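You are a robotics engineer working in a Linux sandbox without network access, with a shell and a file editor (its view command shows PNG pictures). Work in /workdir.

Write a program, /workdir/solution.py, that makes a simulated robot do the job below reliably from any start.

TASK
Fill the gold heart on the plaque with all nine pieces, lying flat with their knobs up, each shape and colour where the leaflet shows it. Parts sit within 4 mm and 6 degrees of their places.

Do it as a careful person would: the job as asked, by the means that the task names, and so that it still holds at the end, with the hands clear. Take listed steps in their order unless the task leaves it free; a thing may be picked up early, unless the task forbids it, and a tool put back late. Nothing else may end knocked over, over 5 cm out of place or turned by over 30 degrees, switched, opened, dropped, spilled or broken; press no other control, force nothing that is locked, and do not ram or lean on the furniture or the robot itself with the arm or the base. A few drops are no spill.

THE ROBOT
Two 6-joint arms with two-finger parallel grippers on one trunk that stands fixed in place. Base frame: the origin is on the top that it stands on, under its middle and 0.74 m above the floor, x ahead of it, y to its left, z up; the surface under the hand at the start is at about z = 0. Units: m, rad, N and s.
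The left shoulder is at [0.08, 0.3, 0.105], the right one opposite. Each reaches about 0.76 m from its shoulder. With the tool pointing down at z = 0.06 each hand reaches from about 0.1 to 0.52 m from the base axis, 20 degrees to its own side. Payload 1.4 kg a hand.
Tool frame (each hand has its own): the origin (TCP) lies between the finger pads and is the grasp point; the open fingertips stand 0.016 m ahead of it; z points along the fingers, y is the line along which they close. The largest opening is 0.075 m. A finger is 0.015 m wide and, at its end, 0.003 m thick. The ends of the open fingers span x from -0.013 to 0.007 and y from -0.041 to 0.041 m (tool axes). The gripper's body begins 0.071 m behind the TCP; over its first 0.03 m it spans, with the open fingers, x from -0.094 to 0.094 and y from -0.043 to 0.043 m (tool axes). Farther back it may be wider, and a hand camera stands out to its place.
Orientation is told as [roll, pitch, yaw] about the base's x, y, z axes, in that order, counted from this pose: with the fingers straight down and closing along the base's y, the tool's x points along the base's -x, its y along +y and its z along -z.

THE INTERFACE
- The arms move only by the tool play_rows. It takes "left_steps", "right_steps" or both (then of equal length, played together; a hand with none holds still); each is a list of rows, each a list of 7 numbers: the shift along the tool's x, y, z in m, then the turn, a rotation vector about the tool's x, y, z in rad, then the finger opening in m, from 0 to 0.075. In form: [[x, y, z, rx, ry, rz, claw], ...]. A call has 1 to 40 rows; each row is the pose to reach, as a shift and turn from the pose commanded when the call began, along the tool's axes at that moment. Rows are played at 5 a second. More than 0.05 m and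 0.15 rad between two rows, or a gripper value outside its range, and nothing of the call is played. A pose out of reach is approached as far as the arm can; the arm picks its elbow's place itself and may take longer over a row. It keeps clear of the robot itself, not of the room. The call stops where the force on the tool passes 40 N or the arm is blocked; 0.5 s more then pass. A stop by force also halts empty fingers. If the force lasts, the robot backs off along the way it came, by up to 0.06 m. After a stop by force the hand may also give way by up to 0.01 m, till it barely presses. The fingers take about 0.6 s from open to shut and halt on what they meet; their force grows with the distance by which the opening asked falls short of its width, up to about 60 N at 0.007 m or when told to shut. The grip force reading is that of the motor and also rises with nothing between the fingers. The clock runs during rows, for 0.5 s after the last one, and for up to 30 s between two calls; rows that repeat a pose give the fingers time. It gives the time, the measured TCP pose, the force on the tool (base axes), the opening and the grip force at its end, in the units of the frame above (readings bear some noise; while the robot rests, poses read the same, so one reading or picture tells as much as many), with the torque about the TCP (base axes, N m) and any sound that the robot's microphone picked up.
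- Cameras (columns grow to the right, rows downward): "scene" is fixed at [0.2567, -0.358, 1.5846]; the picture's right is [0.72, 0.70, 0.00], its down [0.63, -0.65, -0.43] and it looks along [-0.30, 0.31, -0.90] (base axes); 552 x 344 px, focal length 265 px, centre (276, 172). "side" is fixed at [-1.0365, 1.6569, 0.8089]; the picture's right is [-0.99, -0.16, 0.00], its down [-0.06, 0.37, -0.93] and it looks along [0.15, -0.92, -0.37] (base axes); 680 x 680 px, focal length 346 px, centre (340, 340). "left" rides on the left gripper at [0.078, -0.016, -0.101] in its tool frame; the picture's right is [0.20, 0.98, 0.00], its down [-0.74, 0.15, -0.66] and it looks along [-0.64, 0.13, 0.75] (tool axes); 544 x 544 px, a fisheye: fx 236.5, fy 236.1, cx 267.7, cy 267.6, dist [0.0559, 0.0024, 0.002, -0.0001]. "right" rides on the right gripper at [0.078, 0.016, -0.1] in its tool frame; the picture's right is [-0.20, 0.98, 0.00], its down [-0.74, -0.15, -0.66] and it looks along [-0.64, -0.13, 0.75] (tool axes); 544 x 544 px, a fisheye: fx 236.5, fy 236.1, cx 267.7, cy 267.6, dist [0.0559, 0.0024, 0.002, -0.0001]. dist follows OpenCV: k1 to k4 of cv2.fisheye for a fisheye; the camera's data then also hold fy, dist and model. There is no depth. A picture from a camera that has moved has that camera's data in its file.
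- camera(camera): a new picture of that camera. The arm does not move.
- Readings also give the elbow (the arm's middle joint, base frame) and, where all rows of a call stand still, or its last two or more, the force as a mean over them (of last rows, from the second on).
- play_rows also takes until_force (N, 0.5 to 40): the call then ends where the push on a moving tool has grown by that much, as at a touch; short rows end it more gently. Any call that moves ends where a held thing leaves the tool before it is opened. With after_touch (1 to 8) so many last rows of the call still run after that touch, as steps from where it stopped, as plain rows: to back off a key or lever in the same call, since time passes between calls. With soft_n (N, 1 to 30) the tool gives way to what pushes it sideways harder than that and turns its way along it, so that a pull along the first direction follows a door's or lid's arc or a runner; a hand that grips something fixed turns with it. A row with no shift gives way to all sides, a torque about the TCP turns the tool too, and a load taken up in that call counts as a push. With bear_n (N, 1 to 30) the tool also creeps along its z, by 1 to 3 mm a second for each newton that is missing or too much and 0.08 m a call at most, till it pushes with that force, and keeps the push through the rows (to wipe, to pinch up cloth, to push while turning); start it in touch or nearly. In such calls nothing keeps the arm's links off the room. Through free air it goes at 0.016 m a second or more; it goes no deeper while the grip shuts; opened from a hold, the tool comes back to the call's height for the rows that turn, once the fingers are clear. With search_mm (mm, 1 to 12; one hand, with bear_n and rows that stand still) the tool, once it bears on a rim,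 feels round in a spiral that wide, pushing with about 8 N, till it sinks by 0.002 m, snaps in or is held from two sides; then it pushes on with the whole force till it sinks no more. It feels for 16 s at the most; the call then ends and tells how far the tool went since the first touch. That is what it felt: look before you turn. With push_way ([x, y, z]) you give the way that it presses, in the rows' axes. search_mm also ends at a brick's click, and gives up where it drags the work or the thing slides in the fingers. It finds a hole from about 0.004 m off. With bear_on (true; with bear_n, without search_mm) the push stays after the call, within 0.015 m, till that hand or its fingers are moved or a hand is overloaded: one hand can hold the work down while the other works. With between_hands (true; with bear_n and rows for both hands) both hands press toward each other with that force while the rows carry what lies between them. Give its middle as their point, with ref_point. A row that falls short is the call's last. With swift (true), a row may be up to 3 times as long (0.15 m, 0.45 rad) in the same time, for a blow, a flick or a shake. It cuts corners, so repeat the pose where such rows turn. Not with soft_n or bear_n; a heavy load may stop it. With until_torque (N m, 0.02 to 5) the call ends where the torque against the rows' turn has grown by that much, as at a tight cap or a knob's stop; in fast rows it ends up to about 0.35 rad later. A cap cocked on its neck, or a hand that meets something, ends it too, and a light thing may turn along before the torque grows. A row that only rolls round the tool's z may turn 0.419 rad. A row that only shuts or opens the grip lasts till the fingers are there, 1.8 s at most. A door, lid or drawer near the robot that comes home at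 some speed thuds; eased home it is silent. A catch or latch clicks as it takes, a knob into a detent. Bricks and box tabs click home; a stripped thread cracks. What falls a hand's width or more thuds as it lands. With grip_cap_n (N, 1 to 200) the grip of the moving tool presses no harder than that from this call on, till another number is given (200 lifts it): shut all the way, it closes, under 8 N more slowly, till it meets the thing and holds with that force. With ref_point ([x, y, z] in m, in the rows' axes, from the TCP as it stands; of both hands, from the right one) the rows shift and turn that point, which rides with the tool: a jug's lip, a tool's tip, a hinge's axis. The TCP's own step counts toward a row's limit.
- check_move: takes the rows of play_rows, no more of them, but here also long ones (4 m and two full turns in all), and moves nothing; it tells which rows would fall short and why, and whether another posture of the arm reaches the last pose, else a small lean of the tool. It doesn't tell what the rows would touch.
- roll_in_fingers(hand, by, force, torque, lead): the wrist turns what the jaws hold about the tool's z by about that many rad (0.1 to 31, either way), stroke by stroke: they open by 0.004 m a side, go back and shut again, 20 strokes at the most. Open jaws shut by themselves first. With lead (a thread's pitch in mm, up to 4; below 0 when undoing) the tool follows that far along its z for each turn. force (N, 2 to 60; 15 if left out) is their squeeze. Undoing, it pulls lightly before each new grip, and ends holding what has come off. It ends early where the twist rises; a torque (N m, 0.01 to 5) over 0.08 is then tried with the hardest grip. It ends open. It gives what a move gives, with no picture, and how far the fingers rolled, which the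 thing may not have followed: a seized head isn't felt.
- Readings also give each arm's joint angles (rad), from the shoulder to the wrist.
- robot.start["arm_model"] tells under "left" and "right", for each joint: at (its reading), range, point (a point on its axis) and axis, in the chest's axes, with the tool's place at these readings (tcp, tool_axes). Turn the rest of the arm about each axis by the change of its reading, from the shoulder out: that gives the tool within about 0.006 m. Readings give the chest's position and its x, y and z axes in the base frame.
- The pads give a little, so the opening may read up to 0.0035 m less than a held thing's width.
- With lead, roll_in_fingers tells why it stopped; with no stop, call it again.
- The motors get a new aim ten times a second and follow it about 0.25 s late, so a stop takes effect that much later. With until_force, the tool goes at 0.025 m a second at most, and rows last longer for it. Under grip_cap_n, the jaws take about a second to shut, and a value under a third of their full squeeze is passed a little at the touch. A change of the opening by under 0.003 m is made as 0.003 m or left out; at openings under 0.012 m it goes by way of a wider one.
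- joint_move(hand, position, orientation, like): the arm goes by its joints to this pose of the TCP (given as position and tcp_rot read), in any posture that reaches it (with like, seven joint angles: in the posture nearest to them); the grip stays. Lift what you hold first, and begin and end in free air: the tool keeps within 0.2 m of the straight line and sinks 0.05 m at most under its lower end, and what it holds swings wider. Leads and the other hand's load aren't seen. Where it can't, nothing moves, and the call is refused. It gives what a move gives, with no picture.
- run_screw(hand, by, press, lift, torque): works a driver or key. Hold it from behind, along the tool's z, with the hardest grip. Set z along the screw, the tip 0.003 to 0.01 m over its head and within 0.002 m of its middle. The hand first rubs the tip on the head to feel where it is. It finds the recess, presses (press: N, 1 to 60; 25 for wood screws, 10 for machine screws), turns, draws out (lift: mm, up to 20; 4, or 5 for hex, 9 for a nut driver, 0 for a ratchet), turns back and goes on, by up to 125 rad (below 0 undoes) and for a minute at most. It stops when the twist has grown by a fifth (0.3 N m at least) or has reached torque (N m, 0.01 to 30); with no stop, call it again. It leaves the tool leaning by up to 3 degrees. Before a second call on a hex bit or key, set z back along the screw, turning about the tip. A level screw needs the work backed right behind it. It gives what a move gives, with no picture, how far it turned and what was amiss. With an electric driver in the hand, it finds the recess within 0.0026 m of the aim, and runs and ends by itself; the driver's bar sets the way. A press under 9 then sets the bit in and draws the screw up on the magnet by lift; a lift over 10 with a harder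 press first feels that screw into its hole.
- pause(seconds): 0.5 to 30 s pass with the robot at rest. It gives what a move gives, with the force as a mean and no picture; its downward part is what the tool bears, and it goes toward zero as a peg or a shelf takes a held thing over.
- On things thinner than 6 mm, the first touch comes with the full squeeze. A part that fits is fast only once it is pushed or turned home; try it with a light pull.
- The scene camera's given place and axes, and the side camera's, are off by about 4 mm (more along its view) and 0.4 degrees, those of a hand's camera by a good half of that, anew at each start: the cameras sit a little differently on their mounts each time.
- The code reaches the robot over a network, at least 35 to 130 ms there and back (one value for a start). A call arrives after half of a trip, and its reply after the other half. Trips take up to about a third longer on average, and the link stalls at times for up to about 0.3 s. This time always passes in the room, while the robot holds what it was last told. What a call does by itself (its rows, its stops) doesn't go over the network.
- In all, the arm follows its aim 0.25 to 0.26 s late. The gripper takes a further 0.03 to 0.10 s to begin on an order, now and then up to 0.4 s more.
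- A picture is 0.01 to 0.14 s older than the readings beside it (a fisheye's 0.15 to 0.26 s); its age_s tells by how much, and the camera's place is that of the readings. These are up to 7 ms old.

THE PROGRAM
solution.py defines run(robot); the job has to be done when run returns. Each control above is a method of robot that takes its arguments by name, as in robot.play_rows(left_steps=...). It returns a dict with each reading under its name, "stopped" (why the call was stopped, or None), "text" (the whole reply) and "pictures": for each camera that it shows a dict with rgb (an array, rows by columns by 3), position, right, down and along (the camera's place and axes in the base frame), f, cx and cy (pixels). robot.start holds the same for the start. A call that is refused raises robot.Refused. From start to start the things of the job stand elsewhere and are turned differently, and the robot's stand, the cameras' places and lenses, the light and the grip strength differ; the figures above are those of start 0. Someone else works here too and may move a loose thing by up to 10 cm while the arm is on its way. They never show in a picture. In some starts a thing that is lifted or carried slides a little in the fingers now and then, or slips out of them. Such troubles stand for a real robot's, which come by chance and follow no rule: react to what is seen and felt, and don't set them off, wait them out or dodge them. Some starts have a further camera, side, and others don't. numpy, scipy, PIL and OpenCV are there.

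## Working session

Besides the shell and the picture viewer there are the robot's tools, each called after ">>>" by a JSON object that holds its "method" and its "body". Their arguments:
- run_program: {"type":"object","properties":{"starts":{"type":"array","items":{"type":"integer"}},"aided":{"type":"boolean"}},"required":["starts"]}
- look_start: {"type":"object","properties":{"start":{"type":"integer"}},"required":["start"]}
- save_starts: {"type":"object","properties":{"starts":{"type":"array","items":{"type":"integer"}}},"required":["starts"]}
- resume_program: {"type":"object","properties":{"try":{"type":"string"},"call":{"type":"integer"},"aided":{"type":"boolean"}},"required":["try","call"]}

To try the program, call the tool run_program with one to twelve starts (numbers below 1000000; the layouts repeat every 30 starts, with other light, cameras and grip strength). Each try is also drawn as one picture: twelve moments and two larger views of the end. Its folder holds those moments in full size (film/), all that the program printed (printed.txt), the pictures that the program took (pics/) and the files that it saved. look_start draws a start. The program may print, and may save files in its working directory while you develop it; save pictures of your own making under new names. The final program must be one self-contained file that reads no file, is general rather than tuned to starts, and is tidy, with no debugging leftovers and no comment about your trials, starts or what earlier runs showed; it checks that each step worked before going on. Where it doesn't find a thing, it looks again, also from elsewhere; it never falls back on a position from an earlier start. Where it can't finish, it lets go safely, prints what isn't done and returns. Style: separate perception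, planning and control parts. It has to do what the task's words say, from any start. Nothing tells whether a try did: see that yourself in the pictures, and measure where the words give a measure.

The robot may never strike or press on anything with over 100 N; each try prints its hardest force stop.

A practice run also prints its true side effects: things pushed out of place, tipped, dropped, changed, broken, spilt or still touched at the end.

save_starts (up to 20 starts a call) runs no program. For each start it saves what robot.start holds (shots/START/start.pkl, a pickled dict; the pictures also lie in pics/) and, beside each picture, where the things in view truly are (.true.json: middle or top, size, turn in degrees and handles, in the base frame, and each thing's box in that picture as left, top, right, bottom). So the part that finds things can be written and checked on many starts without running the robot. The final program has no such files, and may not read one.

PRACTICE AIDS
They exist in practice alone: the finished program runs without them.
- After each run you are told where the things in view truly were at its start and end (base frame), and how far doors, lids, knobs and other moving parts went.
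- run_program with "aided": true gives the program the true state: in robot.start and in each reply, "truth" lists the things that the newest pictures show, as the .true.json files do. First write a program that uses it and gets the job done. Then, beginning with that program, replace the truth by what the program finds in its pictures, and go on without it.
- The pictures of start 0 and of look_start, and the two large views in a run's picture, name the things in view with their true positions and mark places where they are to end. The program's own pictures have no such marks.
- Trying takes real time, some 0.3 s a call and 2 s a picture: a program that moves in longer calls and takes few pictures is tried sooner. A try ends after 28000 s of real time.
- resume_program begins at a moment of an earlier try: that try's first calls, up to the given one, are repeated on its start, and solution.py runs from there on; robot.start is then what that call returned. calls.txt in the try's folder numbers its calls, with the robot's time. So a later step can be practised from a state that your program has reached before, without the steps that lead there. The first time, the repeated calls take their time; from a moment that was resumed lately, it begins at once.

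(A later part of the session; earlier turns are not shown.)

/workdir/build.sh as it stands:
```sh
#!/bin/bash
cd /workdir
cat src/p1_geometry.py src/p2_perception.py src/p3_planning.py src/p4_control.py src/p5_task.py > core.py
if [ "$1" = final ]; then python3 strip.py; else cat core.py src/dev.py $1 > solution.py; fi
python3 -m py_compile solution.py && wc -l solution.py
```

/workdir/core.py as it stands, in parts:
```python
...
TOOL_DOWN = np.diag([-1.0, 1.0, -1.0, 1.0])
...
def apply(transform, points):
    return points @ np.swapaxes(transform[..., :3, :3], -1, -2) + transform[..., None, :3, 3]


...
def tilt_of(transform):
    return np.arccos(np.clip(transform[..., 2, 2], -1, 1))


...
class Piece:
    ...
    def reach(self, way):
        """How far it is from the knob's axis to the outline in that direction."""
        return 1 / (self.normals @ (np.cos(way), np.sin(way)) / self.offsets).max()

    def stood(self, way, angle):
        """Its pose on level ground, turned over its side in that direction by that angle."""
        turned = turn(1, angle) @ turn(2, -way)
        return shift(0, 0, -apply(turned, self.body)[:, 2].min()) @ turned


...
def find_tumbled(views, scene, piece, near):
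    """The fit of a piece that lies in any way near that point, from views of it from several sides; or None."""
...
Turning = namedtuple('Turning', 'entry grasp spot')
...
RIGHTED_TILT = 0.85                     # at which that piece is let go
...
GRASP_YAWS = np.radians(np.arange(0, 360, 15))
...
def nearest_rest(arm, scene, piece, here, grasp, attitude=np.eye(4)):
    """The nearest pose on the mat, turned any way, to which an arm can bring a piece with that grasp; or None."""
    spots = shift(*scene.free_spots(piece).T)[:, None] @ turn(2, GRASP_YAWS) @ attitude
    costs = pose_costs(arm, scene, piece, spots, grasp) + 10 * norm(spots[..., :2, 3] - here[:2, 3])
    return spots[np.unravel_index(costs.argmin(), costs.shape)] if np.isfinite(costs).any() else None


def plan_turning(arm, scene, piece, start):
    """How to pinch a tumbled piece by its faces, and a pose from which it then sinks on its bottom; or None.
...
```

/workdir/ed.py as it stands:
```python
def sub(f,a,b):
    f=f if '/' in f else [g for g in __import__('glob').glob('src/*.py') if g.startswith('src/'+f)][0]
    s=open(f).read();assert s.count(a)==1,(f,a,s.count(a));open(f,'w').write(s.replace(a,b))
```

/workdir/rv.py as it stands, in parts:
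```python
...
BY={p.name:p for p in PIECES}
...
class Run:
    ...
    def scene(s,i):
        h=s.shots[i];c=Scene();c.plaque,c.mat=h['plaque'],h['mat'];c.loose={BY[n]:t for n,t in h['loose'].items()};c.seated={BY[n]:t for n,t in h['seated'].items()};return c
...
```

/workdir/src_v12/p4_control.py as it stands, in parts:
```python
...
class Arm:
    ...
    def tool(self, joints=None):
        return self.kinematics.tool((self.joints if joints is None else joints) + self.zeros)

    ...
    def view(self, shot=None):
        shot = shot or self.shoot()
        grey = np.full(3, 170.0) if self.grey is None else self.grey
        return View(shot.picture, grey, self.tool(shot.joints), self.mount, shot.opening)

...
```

View /workdir/v/a.png

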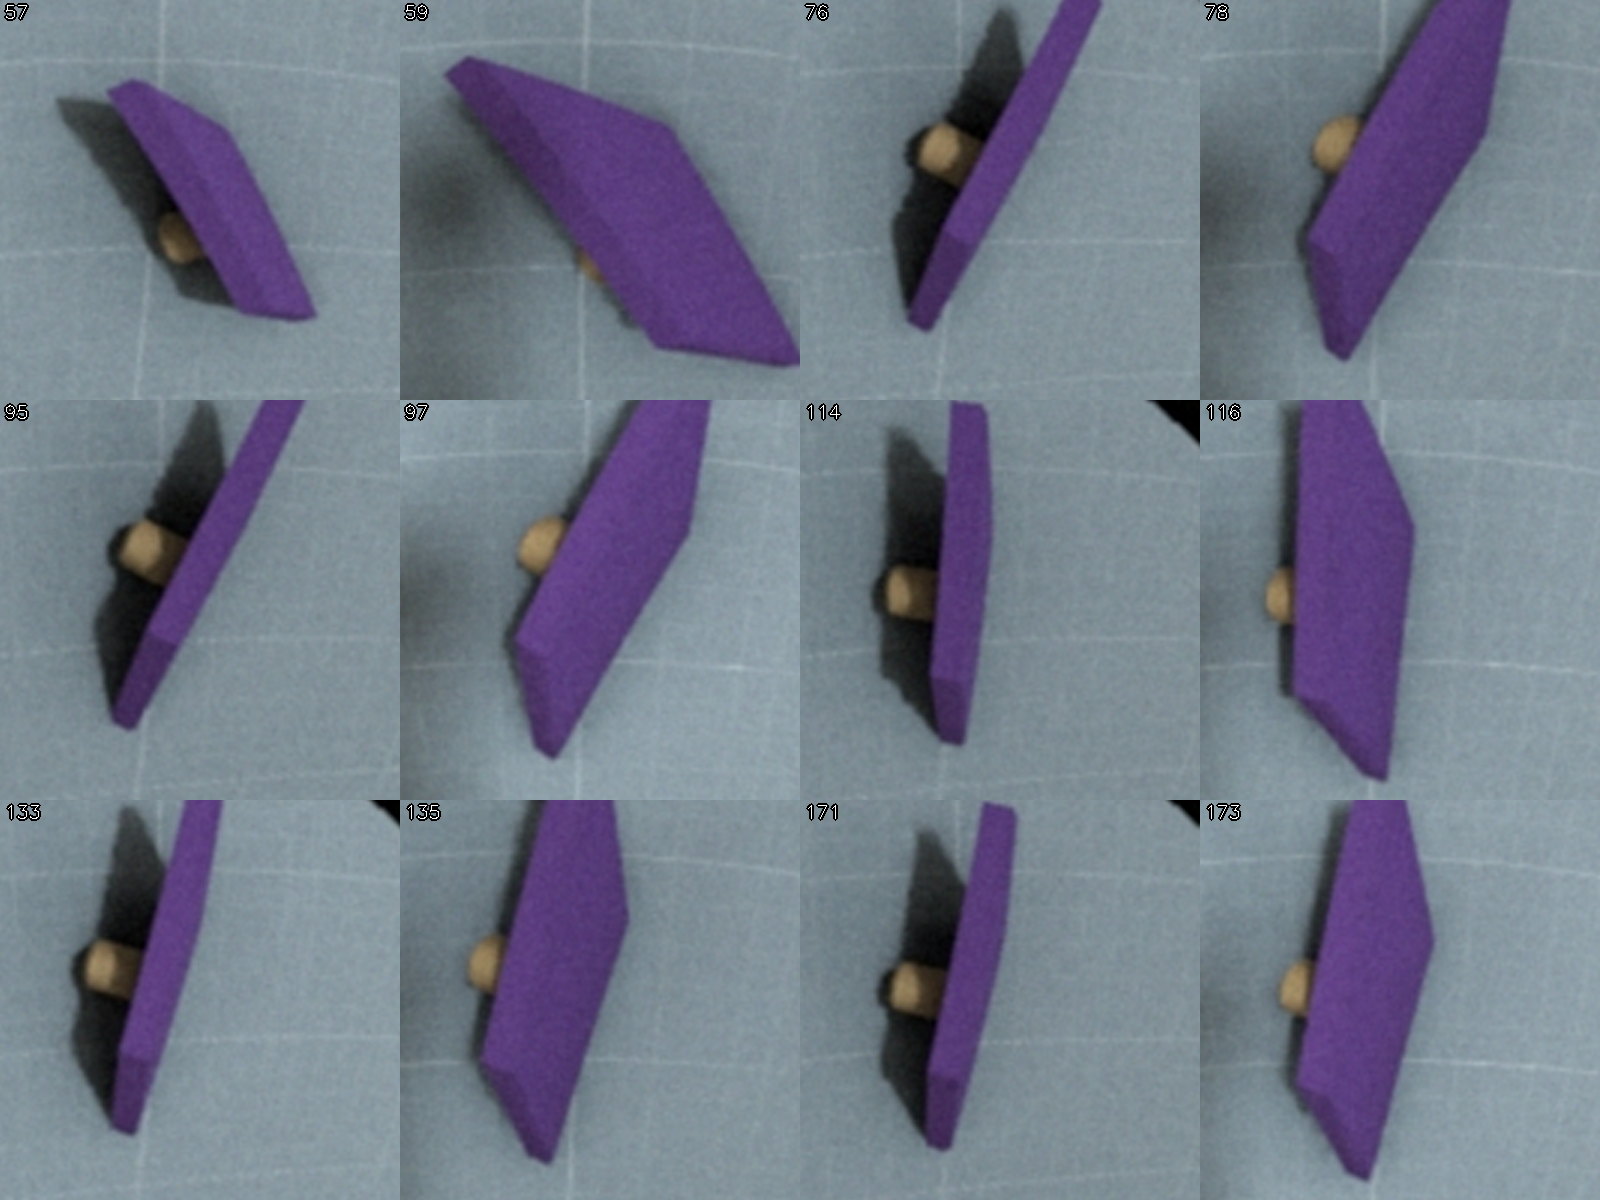

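```bash
cd /workdir && cat > t_177b.py <<'E'
from rv import *
import sys
def show(run,cases):
    r=Run(run)
    for i,name in cases:
        p=BY[name];views=[r.view(k) for k in range(i-4,i)];h=r.shots[i-1];sc=r.scene(i-1);arm=r.arms[h['side']]
        t=[x for x in h['truth'] if x['name'].startswith(p.name)][0]
        fit=find_tumbled(views,sc,p,np.array(t['centre']))
        plan=plan_turning(arm,sc,p,fit.pose)
        g=plan.grasp;way=np.arctan2(g[1,3],g[0,3])
        low=apply(plan.spot,p.body[:len(p.outline)]);n=(low[:,2]<low[:,2].min()+0.002).sum()
        print(name,i,'way',np.degrees(way).round(),'reach',p.reach(way).round(3),'opp',p.reach(way+np.pi).round(3),'low pts',n,'spot z',plan.spot[2,3].round(3),'tilt',np.degrees(tilt_of(fit.pose)).round())
        ms=[m for m in r.log['moves'] if h['call']<=m['call']<=h['call']+9 and m['side']==h['side']]
        for m in ms:
            e=arm.tool(m['end']);c=arm.tool(m['path'][-1])
            print('     ',m['call'],e[:3,3]*1e3,(e[:3,3]-c[:3,3])*1e3,np.degrees(tilt_of(e@TOOL_DOWN)).round(),round(m['width']*1e3,1),m['opening'])
show('029_start177',[(60,'ps'),(98,'ps'),(117,'ps'),(174,'ps'),(275,'pw'),(295,'gw'),(302,'gw')])
show('029_start174',[(67,'yt'),(86,'yt')])
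E
python3 t_177b.py; cat src/p4_control.py
```

```text
ps 60 way 45.0 reach 0.024 opp 0.024 low pts 4 spot z 0.045 tilt 126.0
      154 [ 438.9 -226.   101.1] [ 0.5  0.5 -1.3] 50.0 75.0 0.075
      155 [ 450.7 -207.6   34.8] [ 0.1 -0.7  1.6] 50.0 36.0 0.036
      156 [ 449.  -204.5   38.9] [-1.7  3.2  4.1] 52.0 6.9 0.0
      157 [ 450.9 -184.3   93.9] [-0.   1.5 -2.7] 40.0 6.9 0.0
      158 [ 450.4 -185.6   64.9] [-0.5  0.2 -1.6] 42.0 6.9 0.0
      159 [ 449.7 -185.6   65.5] [-0.7 -0.   0.5] 42.0 21.9 0.022
      160 [ 442.3 -168.4   89.9] [1.3 0.2 0.8] 42.0 21.9 0.022
      161 [ 442.9 -168.8   97.4] [ 0.6 -0.4  3.5] 42.0 21.9 0.022
      162 [ 463.9 -190.9  141.3] [ 0.6 -0.7  1.9] 9.0 74.4 0.075
ps 98 way 30.0 reach 0.019 opp 0.019 low pts 5 spot z 0.039 tilt 129.0
      246 [ 410.6 -209.8  106.3] [-1.6  1.4 -0.7] 40.0 75.0 0.075
      247 [ 428.7 -206.7   33.8] [-2.4 -0.3 -0.4] 41.0 36.0 0.036
      248 [ 434.7 -203.7   42.1] [6.1 3.  8.3] 42.0 7.2 0.0
      249 [ 451.4 -183.    89.5] [ 0.5  2.8 -1.2] 40.0 6.9 0.0
      250 [ 450.2 -184.4   59.6] [-0.7  1.4 -1.1] 41.0 6.9 0.0
      251 [ 449.9 -184.5   60. ] [-0.3 -0.1  0.4] 41.0 21.9 0.022
      252 [ 440.2 -168.3   82. ] [-0.8  0.3 -1.3] 41.0 21.9 0.022
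      253 [ 439.4 -169.8   85.8] [-0.8 -1.5 -1.1] 41.0 21.9 0.022
      254 [ 467.8 -202.8  141.4] [ 1.5 -0.9  2.1] 9.0 75.0 0.075
ps 117 way 45.0 reach 0.024 opp 0.024 low pts 4 spot z 0.045 tilt 127.0
      294 [ 415.5 -227.5  104.8] [1.5 0.5 0.8] 49.0 75.0 0.075
      295 [ 436.7 -220.4   35.2] [ 1.4 -0.1  1. ] 49.0 36.0 0.036
      296 [ 439.7 -218.5   39. ] [3.  1.9 3.8] 50.0 7.2 0.0
      297 [ 450.3 -183.8   96.3] [-0.6  2.  -0.3] 40.0 7.2 0.0
      298 [ 451.  -184.5   65. ] [ 0.1  1.2 -1.6] 41.0 7.2 0.0
      299 [ 451.4 -184.4   65.6] [0.4 0.1 0.7] 41.0 22.2 0.022
      300 [ 441.2 -167.6   87.4] [ 0.2  1.  -1.6] 41.0 22.2 0.022
      301 [ 442.1 -167.9   94.1] [ 0.9 -0.3  2.6] 41.0 22.2 0.022
      302 [ 453.9 -228.   135.9] [ 1.6 -0.5 -0.3] 6.0 75.0 0.075
ps 174 way -150.0 reach 0.019 opp 0.019 low pts 5 spot z 0.039 tilt 127.0
      438 [ 424.4 -227.3  108.9] [1.5 0.6 0.8] 39.0 75.0 0.075
      439 [ 439.8 -218.9   35.9] [0.2 0.1 1.1] 40.0 36.0 0.036
      440 [ 445.2 -216.2   43.5] [5.4 2.7 7.6] 41.0 6.9 0.0
      441 [ 450.4 -182.5   88.4] [-0.5  3.3 -2.3] 40.0 6.9 0.0
      442 [ 450.9 -184.4   60.6] [ 0.   1.4 -0.1] 41.0 6.9 0.0
      443 [ 449.9 -184.9   60. ] [-1.  -0.5 -0.6] 41.0 21.9 0.022
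      444 [ 440.1 -168.5   83.3] [-0.9  0.2  0. ] 41.0 21.9 0.022
      445 [ 440.1 -169.    90.2] [-0.1 -0.6  2.9] 41.0 21.9 0.022
      446 [ 468.1 -201.8  139.4] [ 1.8  0.1 -0. ] 9.0 74.7 0.075
pw 275 way 165.0 reach 0.022 opp 0.012 low pts 7 spot z 0.023 tilt 113.0
      713 [388.  263.9 122.3] [-3.6  1.4  0.9] 21.0 74.7 0.075
      714 [391.8 252.1  43.9] [1.5 0.5 0.5] 21.0 35.7 0.036
      715 [391.6 252.1  44.3] [-0.2 -0.   0.4] 21.0 6.9 0.0
      716 [376.9 239.7  72.5] [-0.3 -1.4 -2.4] 40.0 6.9 0.0
      717 [376.5 240.1  45.3] [-0.7 -1.   0.4] 41.0 6.9 0.0
      718 [377.5 240.2  45.6] [1.  0.1 0.3] 41.0 21.9 0.022
      719 [368.1 222.6  65.5] [ 0.8 -1.3 -2. ] 41.0 21.9 0.022
      720 [369.5 222.5  87.8] [ 1.4 -0.2  0.9] 41.0 21.9 0.022
      721 [406.7 263.9 138.7] [0.8 0.9 0.5] 0.0 74.7 0.075
gw 295 way 120.0 reach 0.022 opp 0.012 low pts 7 spot z 0.023 tilt 108.0
      773 [375.3 381.4 117.5] [-1.7 -0.9 -0.6] 16.0 75.0 0.075
      774 [373.2 374.9  39.7] [-0.7  0.2  0.4] 16.0 36.0 0.036
      775 [369.6 374.2  43.1] [-3.6 -0.6  3.4] 17.0 6.9 0.0
      776 [352.4 371.9  73.1] [-0.3  0.4 -1.8] 41.0 6.9 0.0
      777 [352.2 371.8  45.3] [-0.5  0.3  0.3] 41.0 6.9 0.0
      778 [352.  371.4  46. ] [-0.2 -0.4  0.7] 41.0 21.9 0.022
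      779 [344.8 389.4  68.9] [1.9 0.7 1.5] 41.0 21.9 0.022
      780 [346.1 389.6  88.5] [1.3 0.2 1.5] 41.0 21.9 0.022
      781 [376.6 375.2 140. ] [-0.3 -0.6  1.7] 1.0 75.0 0.075
gw 302 way 135.0 reach 0.016 opp 0.012 low pts 29 spot z 0.018 tilt 109.0
      795 [380.5 347.2 117.7] [ 1.5  1.1 -0.9] 11.0 75.0 0.075
      796 [375.  348.3  40.4] [ 1.2 -0.2  1.3] 11.0 36.0 0.036
      797 [372.1 350.3  44.6] [-2.9  2.   4.2] 11.0 6.9 0.0
      798 [351.5 372.3  67.1] [-1.2  0.8 -2.6] 40.0 6.9 0.0
      799 [351.4 371.8  38.6] [-1.4  0.3 -1.1] 41.0 6.9 0.0
      800 [351.5 371.4  39.2] [ 0.2 -0.4  0.6] 41.0 21.9 0.022
      801 [341.7 388.7  62. ] [-1.1  0.  -0.3] 41.0 21.9 0.022
      802 [342.  388.1  87.6] [ 0.3 -0.6  0.7] 41.0 21.9 0.022
      803 [367.9 382.  138.6] [-0.1  0.3  0.3] 0.0 74.7 0.075
yt 67 way -75.0 reach 0.031 opp 0.018 low pts 5 spot z 0.031 tilt 124.0
      189 [477.5 367.5 104.4] [-1.   1.4 -1.7] 32.0 74.7 0.075
      190 [484.4 353.9  34.6] [-1.   2.5  3.7] 32.0 35.7 0.036
      191 [479.2 346.9  46. ] [-5.2 -7.  11.5] 35.0 7.1 0.0
      192 [472.9 336.7  80.5] [-1.4 -1.1 -2.5] 40.0 6.9 0.0
      193 [474.  336.9  54.5] [-0.3 -0.9  1.5] 41.0 6.9 0.0
      194 [474.1 336.9  54.8] [ 0.1 -0.   0.3] 41.0 22.1 0.022
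      195 [468.5 318.2  75.1] [-0.7 -0.5 -0.4] 41.0 22.1 0.022
      196 [468.4 319.5  87.4] [-0.1  1.3  0.4] 41.0 22.1 0.022
      197 [483.  346.8 135.8] [ 1.8 -1.3 -3. ] 9.0 74.7 0.075
yt 86 way -75.0 reach 0.031 opp 0.018 low pts 5 spot z 0.031 tilt 123.0
      237 [439.9 371.4 108.1] [-0.4  0.8 -0.9] 36.0 74.7 0.075
      238 [461.  367.9  41. ] [3.1 0.8 6.1] 37.0 35.7 0.036
      239 [464.2 364.1  45.6] [ 3.2 -3.8  4.5] 39.0 6.9 0.0
      240 [474.5 335.2  80.8] [ 0.2 -2.6 -2.2] 40.0 6.9 0.0
      241 [474.4 336.1  54.5] [ 0.1 -1.7  1.5] 40.0 6.9 0.0
      242 [474.6 336.4  54.5] [0.2 0.3 0. ] 40.0 22.1 0.022
      243 [469.6 316.6  72.2] [ 0.4 -2.1 -3.3] 40.0 22.1 0.022
      244 [468.3 317.2  85.1] [-1.2  0.6 -1.8] 40.0 22.1 0.022
      245 [454.6 371.6 134.7] [-0.2  0.4 -0.6] 8.0 74.7 0.075
# ======================================================================================
# Control
# ======================================================================================

Shot = namedtuple('Shot', 'picture joints opening')
FRICTION = np.array([0.0055, 0.024, 0.014, 0.011, 0.011, 0.011])     # by how much each joint trails its command
BACK_OFF = np.array([0.007, -0.018, -0.014, 0.014, 0.012, 0.016])
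ARCH = 0.008                                                         # how much higher a long move is at its middle


class Halted(Exception):
    """An arm did not play all its rows."""


class Arm:
    """Moves an arm so that its joints, and not just their commands, end where they should."""

    def __init__(self, robot, side, scene):
        self.robot, self.side, self.scene = robot, side, scene
        self.kinematics = Kinematics(robot.start, side)
        self._read(robot.start)
        self.command, self.anchored, self.opening = self.joints, True, OPEN
        self.zeros = np.zeros(6)
        self.lag = np.c_[np.zeros(6), FRICTION]     # per joint: steady offset and friction
        self.lag_doubt = np.square(FRICTION)[:, None, None] * np.diag([0.16, 0.015])
        picture = robot.start['pictures'][side]
        axes = Rotation.from_matrix(np.array([picture['right'], picture['down'], picture['along']]).T).as_matrix()
        self.mount = inv(self.tool()) @ pose(axes, picture['position'])
        self.grey = mat_colour(picture)
        self.piece = None                           # what it holds
        self.grip = self.first_grip = None          # that piece's pose in the tool frame, now and when taken

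    def _read(self, reply):
        rotation = Rotation.from_euler('xyz', reply[self.side + '_tcp_rot']).as_matrix()
        self.joints = self.kinematics.joints(pose(rotation, reply[self.side + '_position']) @ TOOL_DOWN)
        self.width = reply[self.side + '_gripper_width']
        self.reading = {name: reply[f'{self.side}_{key}'] for name, key in
                        (('position', 'position'), ('orientation', 'tcp_rot'), ('like', 'joint angles'))}

    def tool(self, joints=None):
        return self.kinematics.tool((self.joints if joints is None else joints) + self.zeros)

    def joints_for(self, tool):
        return self.kinematics.joints(tool) - self.zeros

    def carried(self, joints=None):
        return self.tool(joints) @ self.grip

    def outline(self):
        """Points on the hand and its load, in the tool frame."""
        points = hand_points(self.opening)
        return np.r_[points, apply(self.grip, self.piece.body)] if self.piece else points

    def shoot(self):
        shot = Shot(self.robot.camera(camera=self.side)['pictures'][self.side], self.joints, self.width)
        if self.grey is None:
            self.grey = mat_colour(shot.picture)
        return shot

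    def view(self, shot=None):
        shot = shot or self.shoot()
        grey = np.full(3, 170.0) if self.grey is None else self.grey
        return View(shot.picture, grey, self.tool(shot.joints), self.mount, shot.opening)

    def _play(self, commands):
        steps = []
        for start, end in zip([self.command, *commands], commands):
            move = untwist(inv(self.kinematics.tool(start)) @ self.kinematics.tool(end))
            count = int(max(norm(move[:3]) / 0.04, norm(move[3:]) / 0.135, np.abs(end - start).max() / 0.25)) + 1
            steps += list(np.linspace(start, end, count + 1)[1:])
        for first in range(0, len(steps), 40):
            batch = np.array(steps[first:first + 40])
            moves = inv(self.kinematics.tool(self.command)) @ self.kinematics.tool(batch)
            rows = [[*untwist(move).tolist(), self.opening] for move in moves]
            try:
                reply = self.robot.play_rows(**{self.side + '_steps': rows})
            except self.robot.Refused as refusal:
                raise Halted(f'{self.side} arm: {refusal}') from refusal
            self._read(reply)
            self.command = batch[-1]
            trouble = reply['stopped'] or next((reply[key] for key in reply if 'out of reach' in key), None)
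            if trouble:
                self.command, self.anchored = self.joints, False
                raise Halted(f'{self.side} arm: {trouble}')

    def _anchor(self):
        """Rows count from the commanded pose, which a stop leaves in doubt: commands the pose that was read."""
        with suppress(self.robot.Refused):
            joints = self.joints
            reply = self.robot.joint_move(hand=self.side, **self.reading)
            self._read(reply)
            self.command, self.anchored = joints, not reply['stopped']

    def follow(self, path, free=True):
        """Leads each moving joint by its friction. In free air, it learns from where the joints came to rest."""
        if not self.anchored:
            self._anchor()
        path = np.array(path)
        steps = np.diff(np.r_[[self.joints], path], axis=0)
        ways = np.clip(steps / 0.0003, -1, 1)
        commands = path + self.kinematics.loads(path) * (ways * self.lag[:, 1] - self.lag[:, 0])
        commands = np.clip(commands, self.kinematics.low + 0.01, self.kinematics.high - 0.01)
        commands[:, ELBOW] = np.maximum(commands[:, ELBOW], 0.1)
        start = self.joints
        self._play([*commands, commands[-1], commands[-1]])
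        self.lag_doubt += (np.square(FRICTION)[:, None, None] * np.diag([0.05, 0.002])
                           * min(norm(self.joints - start) + 0.02, 1))
        if free and self.anchored:
            last_run = np.abs((steps * np.cumprod((ways * ways[-1] > 0)[::-1], 0)[::-1]).sum(0))
            for joint in np.flatnonzero((last_run > 0.7 * FRICTION) & (np.abs(ways[-1]) == 1)):
                self._learn(joint, ways[-1, joint])

    def _learn(self, joint, way):
        effect, doubt = np.array([1, -way]) * self.kinematics.loads(self.joints)[joint], self.lag_doubt[joint]
        gain = doubt @ effect / (effect @ doubt @ effect + (0.3 * FRICTION[joint]) ** 2)
        self.lag[joint] += gain * (self.joints[joint] - self.command[joint] - effect @ self.lag[joint])
        self.lag[joint, 1] = np.clip(self.lag[joint, 1], 0.7 * FRICTION[joint], 1.5 * FRICTION[joint])
        doubt -= np.outer(gain, effect @ doubt)

    def _leg(self, start, end, pace):
        """Joints along the way from one pose to the next, kept up, off the leaflet and off the upper arm."""
        def lack(gaps):
            margin = 0.2 * np.minimum(t, 1 - t) if crossing else 0
            return np.maximum(np.minimum(0.03, min(gaps[0], gaps[-1]) + margin) - gaps, 0)

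        def points():
            return apply(self.tool(joints), self.outline())

        move = np.diff(self.tool(np.array([start, end]))[:, :3, 3], axis=0)[0]
        crossing = norm(move[:2]) > 0.04 or abs(end[ROLL] - start[ROLL]) > 0.4
        t = np.linspace(0, 1, int(max(norm(move) / pace, np.abs(end - start).max() / (4 * pace))) + 3)
        t += 0.4 * t * (1 - t) * (2 * t - 1)
        joints = start + t[:, None] * (end - start)
        lowest = points()[..., 2].min(1)
        wanted = lowest[0] + t * (lowest[-1] - lowest[0]) + 4 * t * (1 - t) * min(0.1 * norm(move[:2]), ARCH)
        joints = self.shoulder_arc(joints, np.maximum(wanted - lowest, 0))
        joints = self.joints_for(shift(-1.2 * lack(self.scene.leaflet_gap(points()).min(1)), 0, 0) @ self.tool(joints))
        return list(self.stretched(joints, 1.3 * lack(self.kinematics.own_gap(joints)))[1:])

    def stretched(self, joints, distance):
        """The joints with the tool that much farther from the arm's foot."""
        azimuth = joints[..., AZIMUTH]
        return self.joints_for(shift(distance * np.cos(azimuth), distance * np.sin(azimuth), 0) @ self.tool(joints))

    def glide(self, tools, pace=0.008, free=True):
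        """Goes through these tool poses at `pace` metres a row."""
        ends = [self.joints] + [self.joints_for(tool) for tool in tools]
        self.follow([q for start, end in zip(ends, ends[1:]) for q in self._leg(start, end, pace)], free)

    def travel(self, goal):
        """Rises till the hand and its load clear all knobs, and crosses to the goal; an empty hand opens up there."""
        def cleared(tool):
            lowest = apply(tool, self.outline())[:, 2].min()
            return raised(tool, max(CARRY_HEIGHT - lowest, 0))

        if not self.piece and self.opening < OPEN:
            self.glide([raised(cleared(self.tool()), 0.004)], 0.012)
            self.opening = OPEN
        stops = [self.tool(), cleared(self.tool()), cleared(goal)]
        stops = [stop for last, stop in zip(stops, stops[1:]) if np.abs(stop - last).max() > 0.004]
        if stops and np.abs(stops[-1] - goal).max() <= 0.004:
            stops.pop()
        self.glide(stops + [goal], 0.025)

    def make_room(self):
        """Takes the hand away from the upper arm, if it is close to it."""
        lack = 0.04 - self.kinematics.own_gap(self.joints)
        if lack > 0:
            self.glide([raised(self.tool(self.stretched(self.joints, 1.3 * lack)), 0.02)])

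    def settle(self, goal):
        """Backs the joints off and brings them to the goal, always from the same side."""
        self.follow([(self.joints + goal + BACK_OFF) / 2] + [goal + share * BACK_OFF for share in (1, 0.66, 0.33, 0)])

    def shoulder_arc(self, joints, height):
        """The joints after the shoulder alone has raised the tool by that much."""
        result = joints.copy()
        goal = self.tool(joints)[..., 2, 3] + height
        for _ in range(3):
            position = self.tool(result)[..., :3, 3]
            lever = norm(position[..., :2] - self.kinematics.base) - self.kinematics.shoulder[0]
            result[..., SHOULDER] += (position[..., 2] - goal) / np.maximum(lever, 0.05)
        return result

    def dip(self, height, rows):
        """Raises or lowers the tool with the shoulder alone, which keeps it truest to its line."""
        self.follow(np.linspace(self.joints, self.shoulder_arc(self.joints, height), rows + 1)[1:], free=False)

    def set_fingers(self, opening):
        """Relaxes the joints where they stand, and opens or shuts the fingers."""
        self.opening = opening
        self.follow([self.joints] * 3, free=False)

    def holds_knob(self):
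        return 2 * KNOB_RADIUS - 0.005 < self.width < 2 * KNOB_RADIUS + 0.003 and self.opening == 0
```

```bash
cd /workdir && python3 - <<'E'
from ed import sub
sub('p3','''    spot = nearest_rest(arm, scene, piece, start, grasp, piece.stood(GRASP_YAWS[way], -RIGHTED_TILT))
    return Turning(entry, grasp, spot) if spot is not None and np.isfinite(costs.min()) else None
''','''    stances = [piece.stood(GRASP_YAWS[way] + offset, -RIGHTED_TILT) for offset in np.radians(range(-45, 46, 15))]
    for stance in sorted(stances, key=lambda stance: stance[2, 3]) if np.isfinite(costs.min()) else ():
        spot = nearest_rest(arm, scene, piece, start, grasp, stance)
        if spot is not None:
            return Turning(entry, grasp, spot)
    return None
''')
sub('p3','''How to pinch a tumbled piece by its faces, and a pose from which it then sinks on its bottom; or None.''','''How to pinch a tumbled piece by its faces, and a low pose from which it then sinks on its bottom; or None.''')
E
./build.sh src/x_flip.py; python3 t_177b.py | grep -v "^    "; cat resume.py; python3 - <<'E'
import pickle
print(sorted(pickle.load(open('/workdir/runs/029_start177/log.pkl','rb'))['marks']))
E
```

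```text
1970 solution.py
ps 60 way 45.0 reach 0.024 opp 0.024 low pts 38 spot z 0.022 tilt 126.0
ps 98 way 30.0 reach 0.019 opp 0.019 low pts 38 spot z 0.022 tilt 129.0
ps 117 way 45.0 reach 0.024 opp 0.024 low pts 38 spot z 0.022 tilt 127.0
ps 174 way -150.0 reach 0.019 opp 0.019 low pts 38 spot z 0.022 tilt 127.0
pw 275 way 165.0 reach 0.022 opp 0.012 low pts 29 spot z 0.018 tilt 113.0
gw 295 way 120.0 reach 0.022 opp 0.012 low pts 29 spot z 0.018 tilt 108.0
gw 302 way 135.0 reach 0.016 opp 0.012 low pts 29 spot z 0.018 tilt 109.0
yt 67 way -75.0 reach 0.031 opp 0.018 low pts 29 spot z 0.021 tilt 124.0
yt 86 way -75.0 reach 0.031 opp 0.018 low pts 29 spot z 0.021 tilt 123.0
import pickle,glob,sys,base64,zlib,subprocess
d=glob.glob(f'/workdir/runs/{sys.argv[1]}*')[0];log=pickle.load(open(d+'/log.pkl','rb'))
if len(sys.argv)<3: print(sorted(log['marks']));sys.exit()
n=int(sys.argv[2])
extra=open(sys.argv[3]).read() if len(sys.argv)>3 else ''
open('extra.py','w').write(f"\nRESUME = ({n}, {base64.b64encode(zlib.compress(log['marks'][n]))!r})\n"+extra)
subprocess.run(['./build.sh','extra.py']);print(d,n)
[27, 35, 50, 55, 68, 79, 96, 101, 111, 160, 204, 252, 300, 348, 396, 444, 454, 468, 486, 500, 508, 518, 523, 530, 546, 551, 558, 572, 577, 584, 597, 602, 609, 624, 629, 638, 651, 656, 670, 719, 729, 742, 747, 757, 779, 801, 811, 825]
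```

>>> {"method": "run_program", "body": {"starts": [177,179,180,181,182,183], "aided": true}}

```text
start 177: the program ran to its end; ended at 1101 s after 491 calls; force stops 0; side effects: none; picture: runs/030_start177/film.png
truly, at the start (base frame, m): heart plaque middle [0.339, 0.094, 0.019], turned -90.0 degrees; teal square piece middle [0.297, 0.461, 0.021], turned -53.0 degrees; orange long piece middle [0.355, -0.285, 0.022], turned -6.0 degrees; purple slanted piece middle [0.418, 0.47, 0.021], turned -65.0 degrees; yellow triangle piece middle [0.27, -0.129, 0.021], turned 118.0 degrees; red quarter piece middle [0.377, -0.128, 0.021], turned -93.0 degrees; pink quarter piece middle [0.264, 0.296, 0.021], turned -118.0 degrees; blue quarter piece middle [0.496, 0.267, 0.021], turned 41.0 degrees; green wedge piece middle [0.528, 0.055, 0.021], turned 148.0 degrees; pink wedge piece middle [0.49, -0.062, 0.021], turned 41.0 degrees; heart mosaic project board middle [0.384, 0.094, 0.005], turned -90.0 degrees; heart mosaic leaflet middle [0.672, 0.162, 0.133], turned -90.0 degrees; cardboard base middle [0.321, 0.594, 0.005], turned 98.0 degrees
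truly, at the end (base frame, m): heart plaque middle [0.339, 0.094, 0.019], turned -90.0 degrees; teal square piece middle [0.297, 0.094, 0.034], turned -90.0 degrees; orange long piece middle [0.347, 0.06, 0.034], turned -90.0 degrees; purple slanted piece middle [0.347, 0.111, 0.034], turned -90.0 degrees; yellow triangle piece middle [0.33, 0.144, 0.034], turned -90.0 degrees; red quarter piece middle [0.388, 0.128, 0.034], turned -90.0 degrees; pink quarter piece middle [0.364, 0.151, 0.034], turned -90.0 degrees; blue quarter piece middle [0.364, 0.036, 0.034], turned -90.0 degrees; green wedge piece middle [0.39, 0.044, 0.034], turned -89.0 degrees; pink wedge piece middle [0.389, 0.079, 0.034], turned -90.0 degrees; cardboard base middle [0.321, 0.594, 0.005], turned 98.0 degrees; heart mosaic project board middle [0.384, 0.094, 0.005], turned -90.0 degrees; heart mosaic leaflet middle [0.672, 0.162, 0.133], turned -90.0 degrees
[61 p25 155s] STOPPED inject orange long piece [384.3 359.4 148.9] 106.83
Setback: injected flip.
[102 p38 253s] STOPPED inject purple slanted piece [ 457.9 -144.8  132.8] 97.42
Setback: injected flip.
[144 p53 345s] NOT CONFIRMED orange long piece
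[144 p53 345s] NOT CONFIRMED purple slanted piece
[215 p79 482s] STOPPED inject yellow triangle [359.7 332.8 149.2] 97.46
Setback: injected flip.
[274 p100 612s] STOPPED time_s: 612.4 | left_position: [0.4382, -0.2612, 0.2031] | left_tcp_rot: [1.345, -0.216, -
Setback: left arm: stopped in row 40 (left hand): the arm was blocked; the commanded pose is now the measured one.
[351 p125 778s] STOPPED inject pink wedge [286.1 359.4 147.3] 99.99
Setback: injected flip.
[369 p132 820s] TURN pink wedge left 1.12 [  74.5  921.2 -381.9  286.1  370.6   20.3] 0.15
[412 p145 914s] STOPPED inject green wedge [ 335.2 -144.8  144.2] 98.98
Setback: injected flip.
[456 p164 1019s] TURN green wedge right 1.52 [  86.7 -945.2 -314.8  366.4 -158.5   21.6] 0.0
All nine pieces lie in the heart.

start 179: the program ran to its end; ended at 569 s after 272 calls; force stops 0; side effects: none; picture: runs/030_start179/film.png
truly, at the start (base frame, m): heart plaque middle [0.289, 0.044, 0.019], turned -90.0 degrees; teal square piece middle [0.243, 0.43, 0.02], turned -39.0 degrees; orange long piece middle [0.438, -0.274, 0.021], turned 179.0 degrees; purple slanted piece middle [0.394, 0.379, 0.021], turned -105.0 degrees; yellow triangle piece middle [0.248, -0.103, 0.021], turned 108.0 degrees; red quarter piece middle [0.46, 0.077, 0.021], turned -145.0 degrees; pink quarter piece middle [0.184, 0.23, 0.021], turned 143.0 degrees; blue quarter piece middle [0.468, 0.169, 0.021], turned 107.0 degrees; green wedge piece middle [0.387, 0.193, 0.021], turned 50.0 degrees; pink wedge piece middle [0.457, -0.033, 0.021], turned -171.0 degrees; heart mosaic project board middle [0.334, 0.044, 0.005], turned -90.0 degrees; cardboard base middle [0.243, 0.529, 0.005], turned 85.0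 degrees; heart mosaic leaflet middle [0.619, 0.044, 0.133], turned -90.0 degrees
truly, at the end (base frame, m): heart plaque middle [0.289, 0.044, 0.019], turned -90.0 degrees; teal square piece middle [0.247, 0.044, 0.034], turned -180.0 degrees; orange long piece middle [0.297, 0.011, 0.034], turned -90.0 degrees; purple slanted piece middle [0.297, 0.061, 0.034], turned -90.0 degrees; yellow triangle piece middle [0.28, 0.094, 0.034], turned -90.0 degrees; red quarter piece middle [0.338, 0.078, 0.034], turned -90.0 degrees; pink quarter piece middle [0.313, 0.101, 0.034], turned -89.0 degrees; blue quarter piece middle [0.314, -0.014, 0.034], turned -91.0 degrees; green wedge piece middle [0.338, -0.007, 0.034], turned -90.0 degrees; pink wedge piece middle [0.339, 0.029, 0.034], turned -90.0 degrees; cardboard base middle [0.243, 0.529, 0.005], turned 85.0 degrees; heart mosaic project board middle [0.334, 0.044, 0.005], turned -90.0 degrees
All nine pieces lie in the heart.

start 180: the program ran to its end; ended at 1502 s after 593 calls; force stops 0; side effects: none; picture: runs/030_start180/film.png
truly, at the start (base frame, m): heart plaque middle [0.417, 0.102, 0.019], turned 81.0 degrees; teal square piece middle [0.232, 0.359, 0.021], turned 157.0 degrees; orange long piece middle [0.49, -0.208, 0.021], turned -137.0 degrees; purple slanted piece middle [0.475, 0.405, 0.021], turned 16.0 degrees; yellow triangle piece middle [0.263, 0.239, 0.021], turned 1.0 degrees; red quarter piece middle [0.425, -0.081, 0.021], turned 138.0 degrees; pink quarter piece middle [0.22, 0.019, 0.021], turned 7.0 degrees; blue quarter piece middle [0.442, 0.276, 0.021], turned -144.0 degrees; green wedge piece middle [0.366, 0.305, 0.021], turned 15.0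 degrees; pink wedge piece middle [0.502, -0.072, 0.021], turned 90.0 degrees; heart mosaic project board middle [0.379, 0.094, 0.005], turned -91.0 degrees; cardboard base middle [0.429, 0.594, 0.005], turned 97.0 degrees; heart mosaic leaflet middle [0.669, 0.094, 0.133], turned -90.0 degrees; green paper tube middle [0.372, -0.206, -0.244], turned -90.0 degrees; short divider middle [0.362, 0.354, -0.263], turned -90.0 degrees; short divider middle [0.302, 0.354, -0.263], turned -90.0 degrees
truly, at the end (base frame, m): heart plaque middle [0.417, 0.102, 0.019], turned 81.0 degrees; teal square piece middle [0.458, 0.095, 0.034], turned 81.0 degrees; orange long piece middle [0.413, 0.136, 0.034], turned 82.0 degrees; purple slanted piece middle [0.406, 0.086, 0.034], turned -99.0 degrees; yellow triangle piece middle [0.417, 0.051, 0.034], turned 81.0 degrees; red quarter piece middle [0.363, 0.076, 0.034], turned 82.0 degrees; pink quarter piece middle [0.383, 0.049, 0.034], turned 82.0 degrees; blue quarter piece middle [0.401, 0.163, 0.034], turned 82.0 degrees; green wedge piece middle [0.374, 0.158, 0.034], turned 80.0 degrees; pink wedge piece middle [0.37, 0.124, 0.034], turned 81.0 degrees; cardboard base middle [0.429, 0.594, 0.005], turned 97.0 degrees; heart mosaic project board middle [0.379, 0.094, 0.005], turned -91.0 degrees
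[73 p28 194s] STOPPED inject orange long piece [ 465.9 -197.9  136.1] 98.13
Setback: injected flip.
[129 p46 326s] STOPPED inject purple slanted piece [ 343.2 -171.4  135.3] 97.93
Setback: injected flip.
[173 p65 468s] TURN purple slanted piece right 0.87 [ 486.5  623.3 -612.3  355.4 -174.4   13.3] 0.3
Setback: the fingers did not shut on the purple slanted piece.
[217 p84 623s] TURN purple slanted piece right 0.88 [ 477.   632.  -610.8  353.8 -172.5   12.4] 0.3
[298 p110 804s] STOPPED inject pink quarter [ 441.4 -171.4  139.3] 98.93
Setback: injected flip.
[389 p141 998s] STOPPED inject pink wedge [ 416.8 -144.8  140.5] 100.6
Setback: injected flip.
[432 p160 1115s] TURN pink wedge right 1.13 [-583.3  709.7 -395.   396.4 -165.9   16. ] 0.0
[480 p179 1242s] TURN pink wedge right 1.19 [-352.8  860.  -368.7  391.3 -163.7   14.9] 0.0
[484 p179 1258s] STOPPED time_s: 1257.5 | left_position: [0.3096, 0.3748, 0.1992] | left_tcp_rot: [0.017, -0.497, 0
Setback: right arm: stopped in row 18 (right hand): the held thing left the tool; the commanded pose is now the measured one.
[528 p198 1363s] TURN pink wedge right 1.18 [-263.3  880.1 -395.1  381.1 -147.8   15.9] 0.0
All nine pieces lie in the heart.

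start 181: the program ran to its end; ended at 849 s after 373 calls; force stops 0; side effects: none; picture: runs/030_start181/film.png
truly, at the start (base frame, m): heart plaque middle [0.341, 0.092, 0.019], turned -90.0 degrees; teal square piece middle [0.218, 0.32, 0.021], turned -48.0 degrees; orange long piece middle [0.36, -0.246, 0.021], turned -35.0 degrees; purple slanted piece middle [0.494, 0.418, 0.021], turned -147.0 degrees; yellow triangle piece middle [0.282, -0.124, 0.021], turned 29.0 degrees; red quarter piece middle [0.517, 0.022, 0.021], turned 62.0 degrees; pink quarter piece middle [0.312, 0.275, 0.021], turned -160.0 degrees; blue quarter piece middle [0.507, 0.119, 0.021], turned -52.0 degrees; green wedge piece middle [0.532, 0.204, 0.021], turned -11.0 degrees; pink wedge piece middle [0.387, -0.103, 0.021], turned 15.0 degrees; heart mosaic project board middle [0.386, 0.092, 0.005], turned -90.0 degrees; cardboard base middle [0.32, 0.581, 0.005], turned 91.0 degrees; heart mosaic leaflet middle [0.671, 0.116, 0.133], turned -90.0 degrees; caddy shell middle [0.412, 0.094, -0.261], turned -90.0 degrees; desk caddy project board middle [0.372, 0.094, -0.28], turned -90.0 degrees
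truly, at the end (base frame, m): heart plaque middle [0.341, 0.092, 0.019], turned -90.0 degrees; teal square piece middle [0.299, 0.092, 0.034], turned -180.0 degrees; orange long piece middle [0.35, 0.058, 0.034], turned -90.0 degrees; purple slanted piece middle [0.349, 0.109, 0.034], turned 91.0 degrees; yellow triangle piece middle [0.333, 0.142, 0.034], turned -89.0 degrees; red quarter piece middle [0.391, 0.125, 0.034], turned -88.0 degrees; pink quarter piece middle [0.366, 0.149, 0.034], turned -90.0 degrees; blue quarter piece middle [0.367, 0.033, 0.034], turned -90.0 degrees; green wedge piece middle [0.392, 0.039, 0.034], turned -91.0 degrees; pink wedge piece middle [0.391, 0.077, 0.034], turned -90.0 degrees; cardboard base middle [0.32, 0.581, 0.005], turned 91.0 degrees; heart mosaic project board middle [0.386, 0.092, 0.005], turned -90.0 degrees; heart mosaic leaflet middle [0.671, 0.116, 0.133], turned -90.0 degrees
[133 p50 284s] STOPPED inject pink quarter [ 416.8 -201.9  150. ] 99.92
Setback: injected flip.
[153 p58 339s] TURN pink quarter right 0.89 [-369.1  571.8 -732.7  409.9 -261.9   25.6] 0.15
[210 p75 474s] STOPPED inject red quarter [318.6 249.2 141.5] 100.09
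Setback: injected flip.
[275 p98 611s] STOPPED inject pink wedge [318.6 355.4 139.8] 99.52
Setback: injected flip.
[319 p117 735s] TURN pink wedge left 1.31 [-863.4 -245.8 -440.7  349.9  408.2   19.8] 0.0
Setback: the fingers did not shut on the pink wedge.
All nine pieces lie in the heart.

start 182: the program ran to its end; ended at 723 s after 345 calls; force stops 0; side effects: none; picture: runs/030_start182/film.png
truly, at the start (base frame, m): heart plaque middle [0.412, 0.145, 0.019], turned -90.0 degrees; teal square piece middle [0.203, 0.458, 0.02], turned -64.0 degrees; orange long piece middle [0.351, -0.196, 0.021], turned 94.0 degrees; purple slanted piece middle [0.37, 0.498, 0.021], turned 123.0 degrees; yellow triangle piece middle [0.234, -0.067, 0.021], turned 40.0 degrees; red quarter piece middle [0.384, -0.038, 0.021], turned 9.0 degrees; pink quarter piece middle [0.228, 0.355, 0.021], turned -46.0 degrees; blue quarter piece middle [0.497, 0.324, 0.021], turned -89.0 degrees; green wedge piece middle [0.387, 0.312, 0.021], turned -8.0 degrees; pink wedge piece middle [0.534, -0.031, 0.021], turned 164.0 degrees; heart mosaic project board middle [0.381, 0.156, 0.005], turned -89.0 degrees; heart mosaic leaflet middle [0.669, 0.144, 0.133], turned -90.0 degrees; cardboard base middle [0.444, 0.644, 0.005], turned 74.0 degrees; desk caddy project board middle [0.372, 0.144, -0.28], turned -90.0 degrees
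truly, at the end (base frame, m): heart plaque middle [0.411, 0.145, 0.019], turned -90.0 degrees; teal square piece middle [0.369, 0.145, 0.034], turned -90.0 degrees; orange long piece middle [0.42, 0.111, 0.034], turned -90.0 degrees; purple slanted piece middle [0.42, 0.162, 0.034], turned 90.0 degrees; yellow triangle piece middle [0.403, 0.195, 0.034], turned -90.0 degrees; red quarter piece middle [0.462, 0.178, 0.034], turned -88.0 degrees; pink quarter piece middle [0.436, 0.202, 0.034], turned -90.0 degrees; blue quarter piece middle [0.437, 0.087, 0.034], turned -90.0 degrees; green wedge piece middle [0.461, 0.094, 0.034], turned -90.0 degrees; pink wedge piece middle [0.462, 0.129, 0.034], turned -90.0 degrees; heart mosaic project board middle [0.381, 0.156, 0.005], turned -89.0 degrees; cardboard base middle [0.444, 0.644, 0.005], turned 74.0 degrees; heart mosaic leaflet middle [0.669, 0.144, 0.133], turned -90.0 degrees
Setback: the orange long piece needs another grasp.
Setback: the red quarter needs another grasp.
[250 p92 512s] STOPPED inject pink wedge [ 314.6 -111.4  149.7] 97.67
Setback: injected flip.
Setback: the pink wedge is not where it was.
[277 p103 582s] TURN pink wedge right 1.09 [ 799.5  453.1 -394.3  306.5  -77.1   22.1] 0.3
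All nine pieces lie in the heart.

start 183: the program ran to its end; ended at 564 s after 269 calls; force stops 0; side effects: none; picture: runs/030_start183/film.png
truly, at the start (base frame, m): heart plaque middle [0.289, 0.094, 0.019], turned -90.0 degrees; teal square piece middle [0.175, 0.446, 0.021], turned 145.0 degrees; orange long piece middle [0.423, -0.192, 0.021], turned 89.0 degrees; purple slanted piece middle [0.32, 0.441, 0.021], turned -63.0 degrees; yellow triangle piece middle [0.211, -0.067, 0.021], turned -27.0 degrees; red quarter piece middle [0.289, -0.087, 0.021], turned -102.0 degrees; pink quarter piece middle [0.213, 0.291, 0.021], turned 118.0 degrees; blue quarter piece middle [0.469, 0.128, 0.021], turned 174.0 degrees; green wedge piece middle [0.348, 0.243, 0.021], turned 59.0 degrees; pink wedge piece middle [0.47, -0.061, 0.021], turned -156.0 degrees; heart mosaic project board middle [0.334, 0.094, 0.005], turned -90.0 degrees; heart mosaic leaflet middle [0.619, 0.094, 0.133], turned -90.0 degrees; cardboard base middle [0.196, 0.594, 0.005], turned 107.0 degrees
truly, at the end (base frame, m): heart plaque middle [0.289, 0.094, 0.019], turned -90.0 degrees; teal square piece middle [0.247, 0.094, 0.034], turned 90.0 degrees; orange long piece middle [0.297, 0.061, 0.034], turned -90.0 degrees; purple slanted piece middle [0.297, 0.111, 0.034], turned -90.0 degrees; yellow triangle piece middle [0.281, 0.144, 0.034], turned -90.0 degrees; red quarter piece middle [0.338, 0.128, 0.034], turned -90.0 degrees; pink quarter piece middle [0.315, 0.152, 0.034], turned -90.0 degrees; blue quarter piece middle [0.314, 0.036, 0.034], turned -92.0 degrees; green wedge piece middle [0.339, 0.042, 0.034], turned -91.0 degrees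; pink wedge piece middle [0.339, 0.079, 0.034], turned -90.0 degrees; cardboard base middle [0.196, 0.594, 0.005], turned 107.0 degrees; heart mosaic project board middle [0.334, 0.094, 0.005], turned -90.0 degrees; heart mosaic leaflet middle [0.619, 0.094, 0.133], turned -90.0 degrees
[58 p23 156s] STOPPED inject orange long piece [344.3 367.4 135.3] 99.94
Setback: injected flip.
All nine pieces lie in the heart.
```

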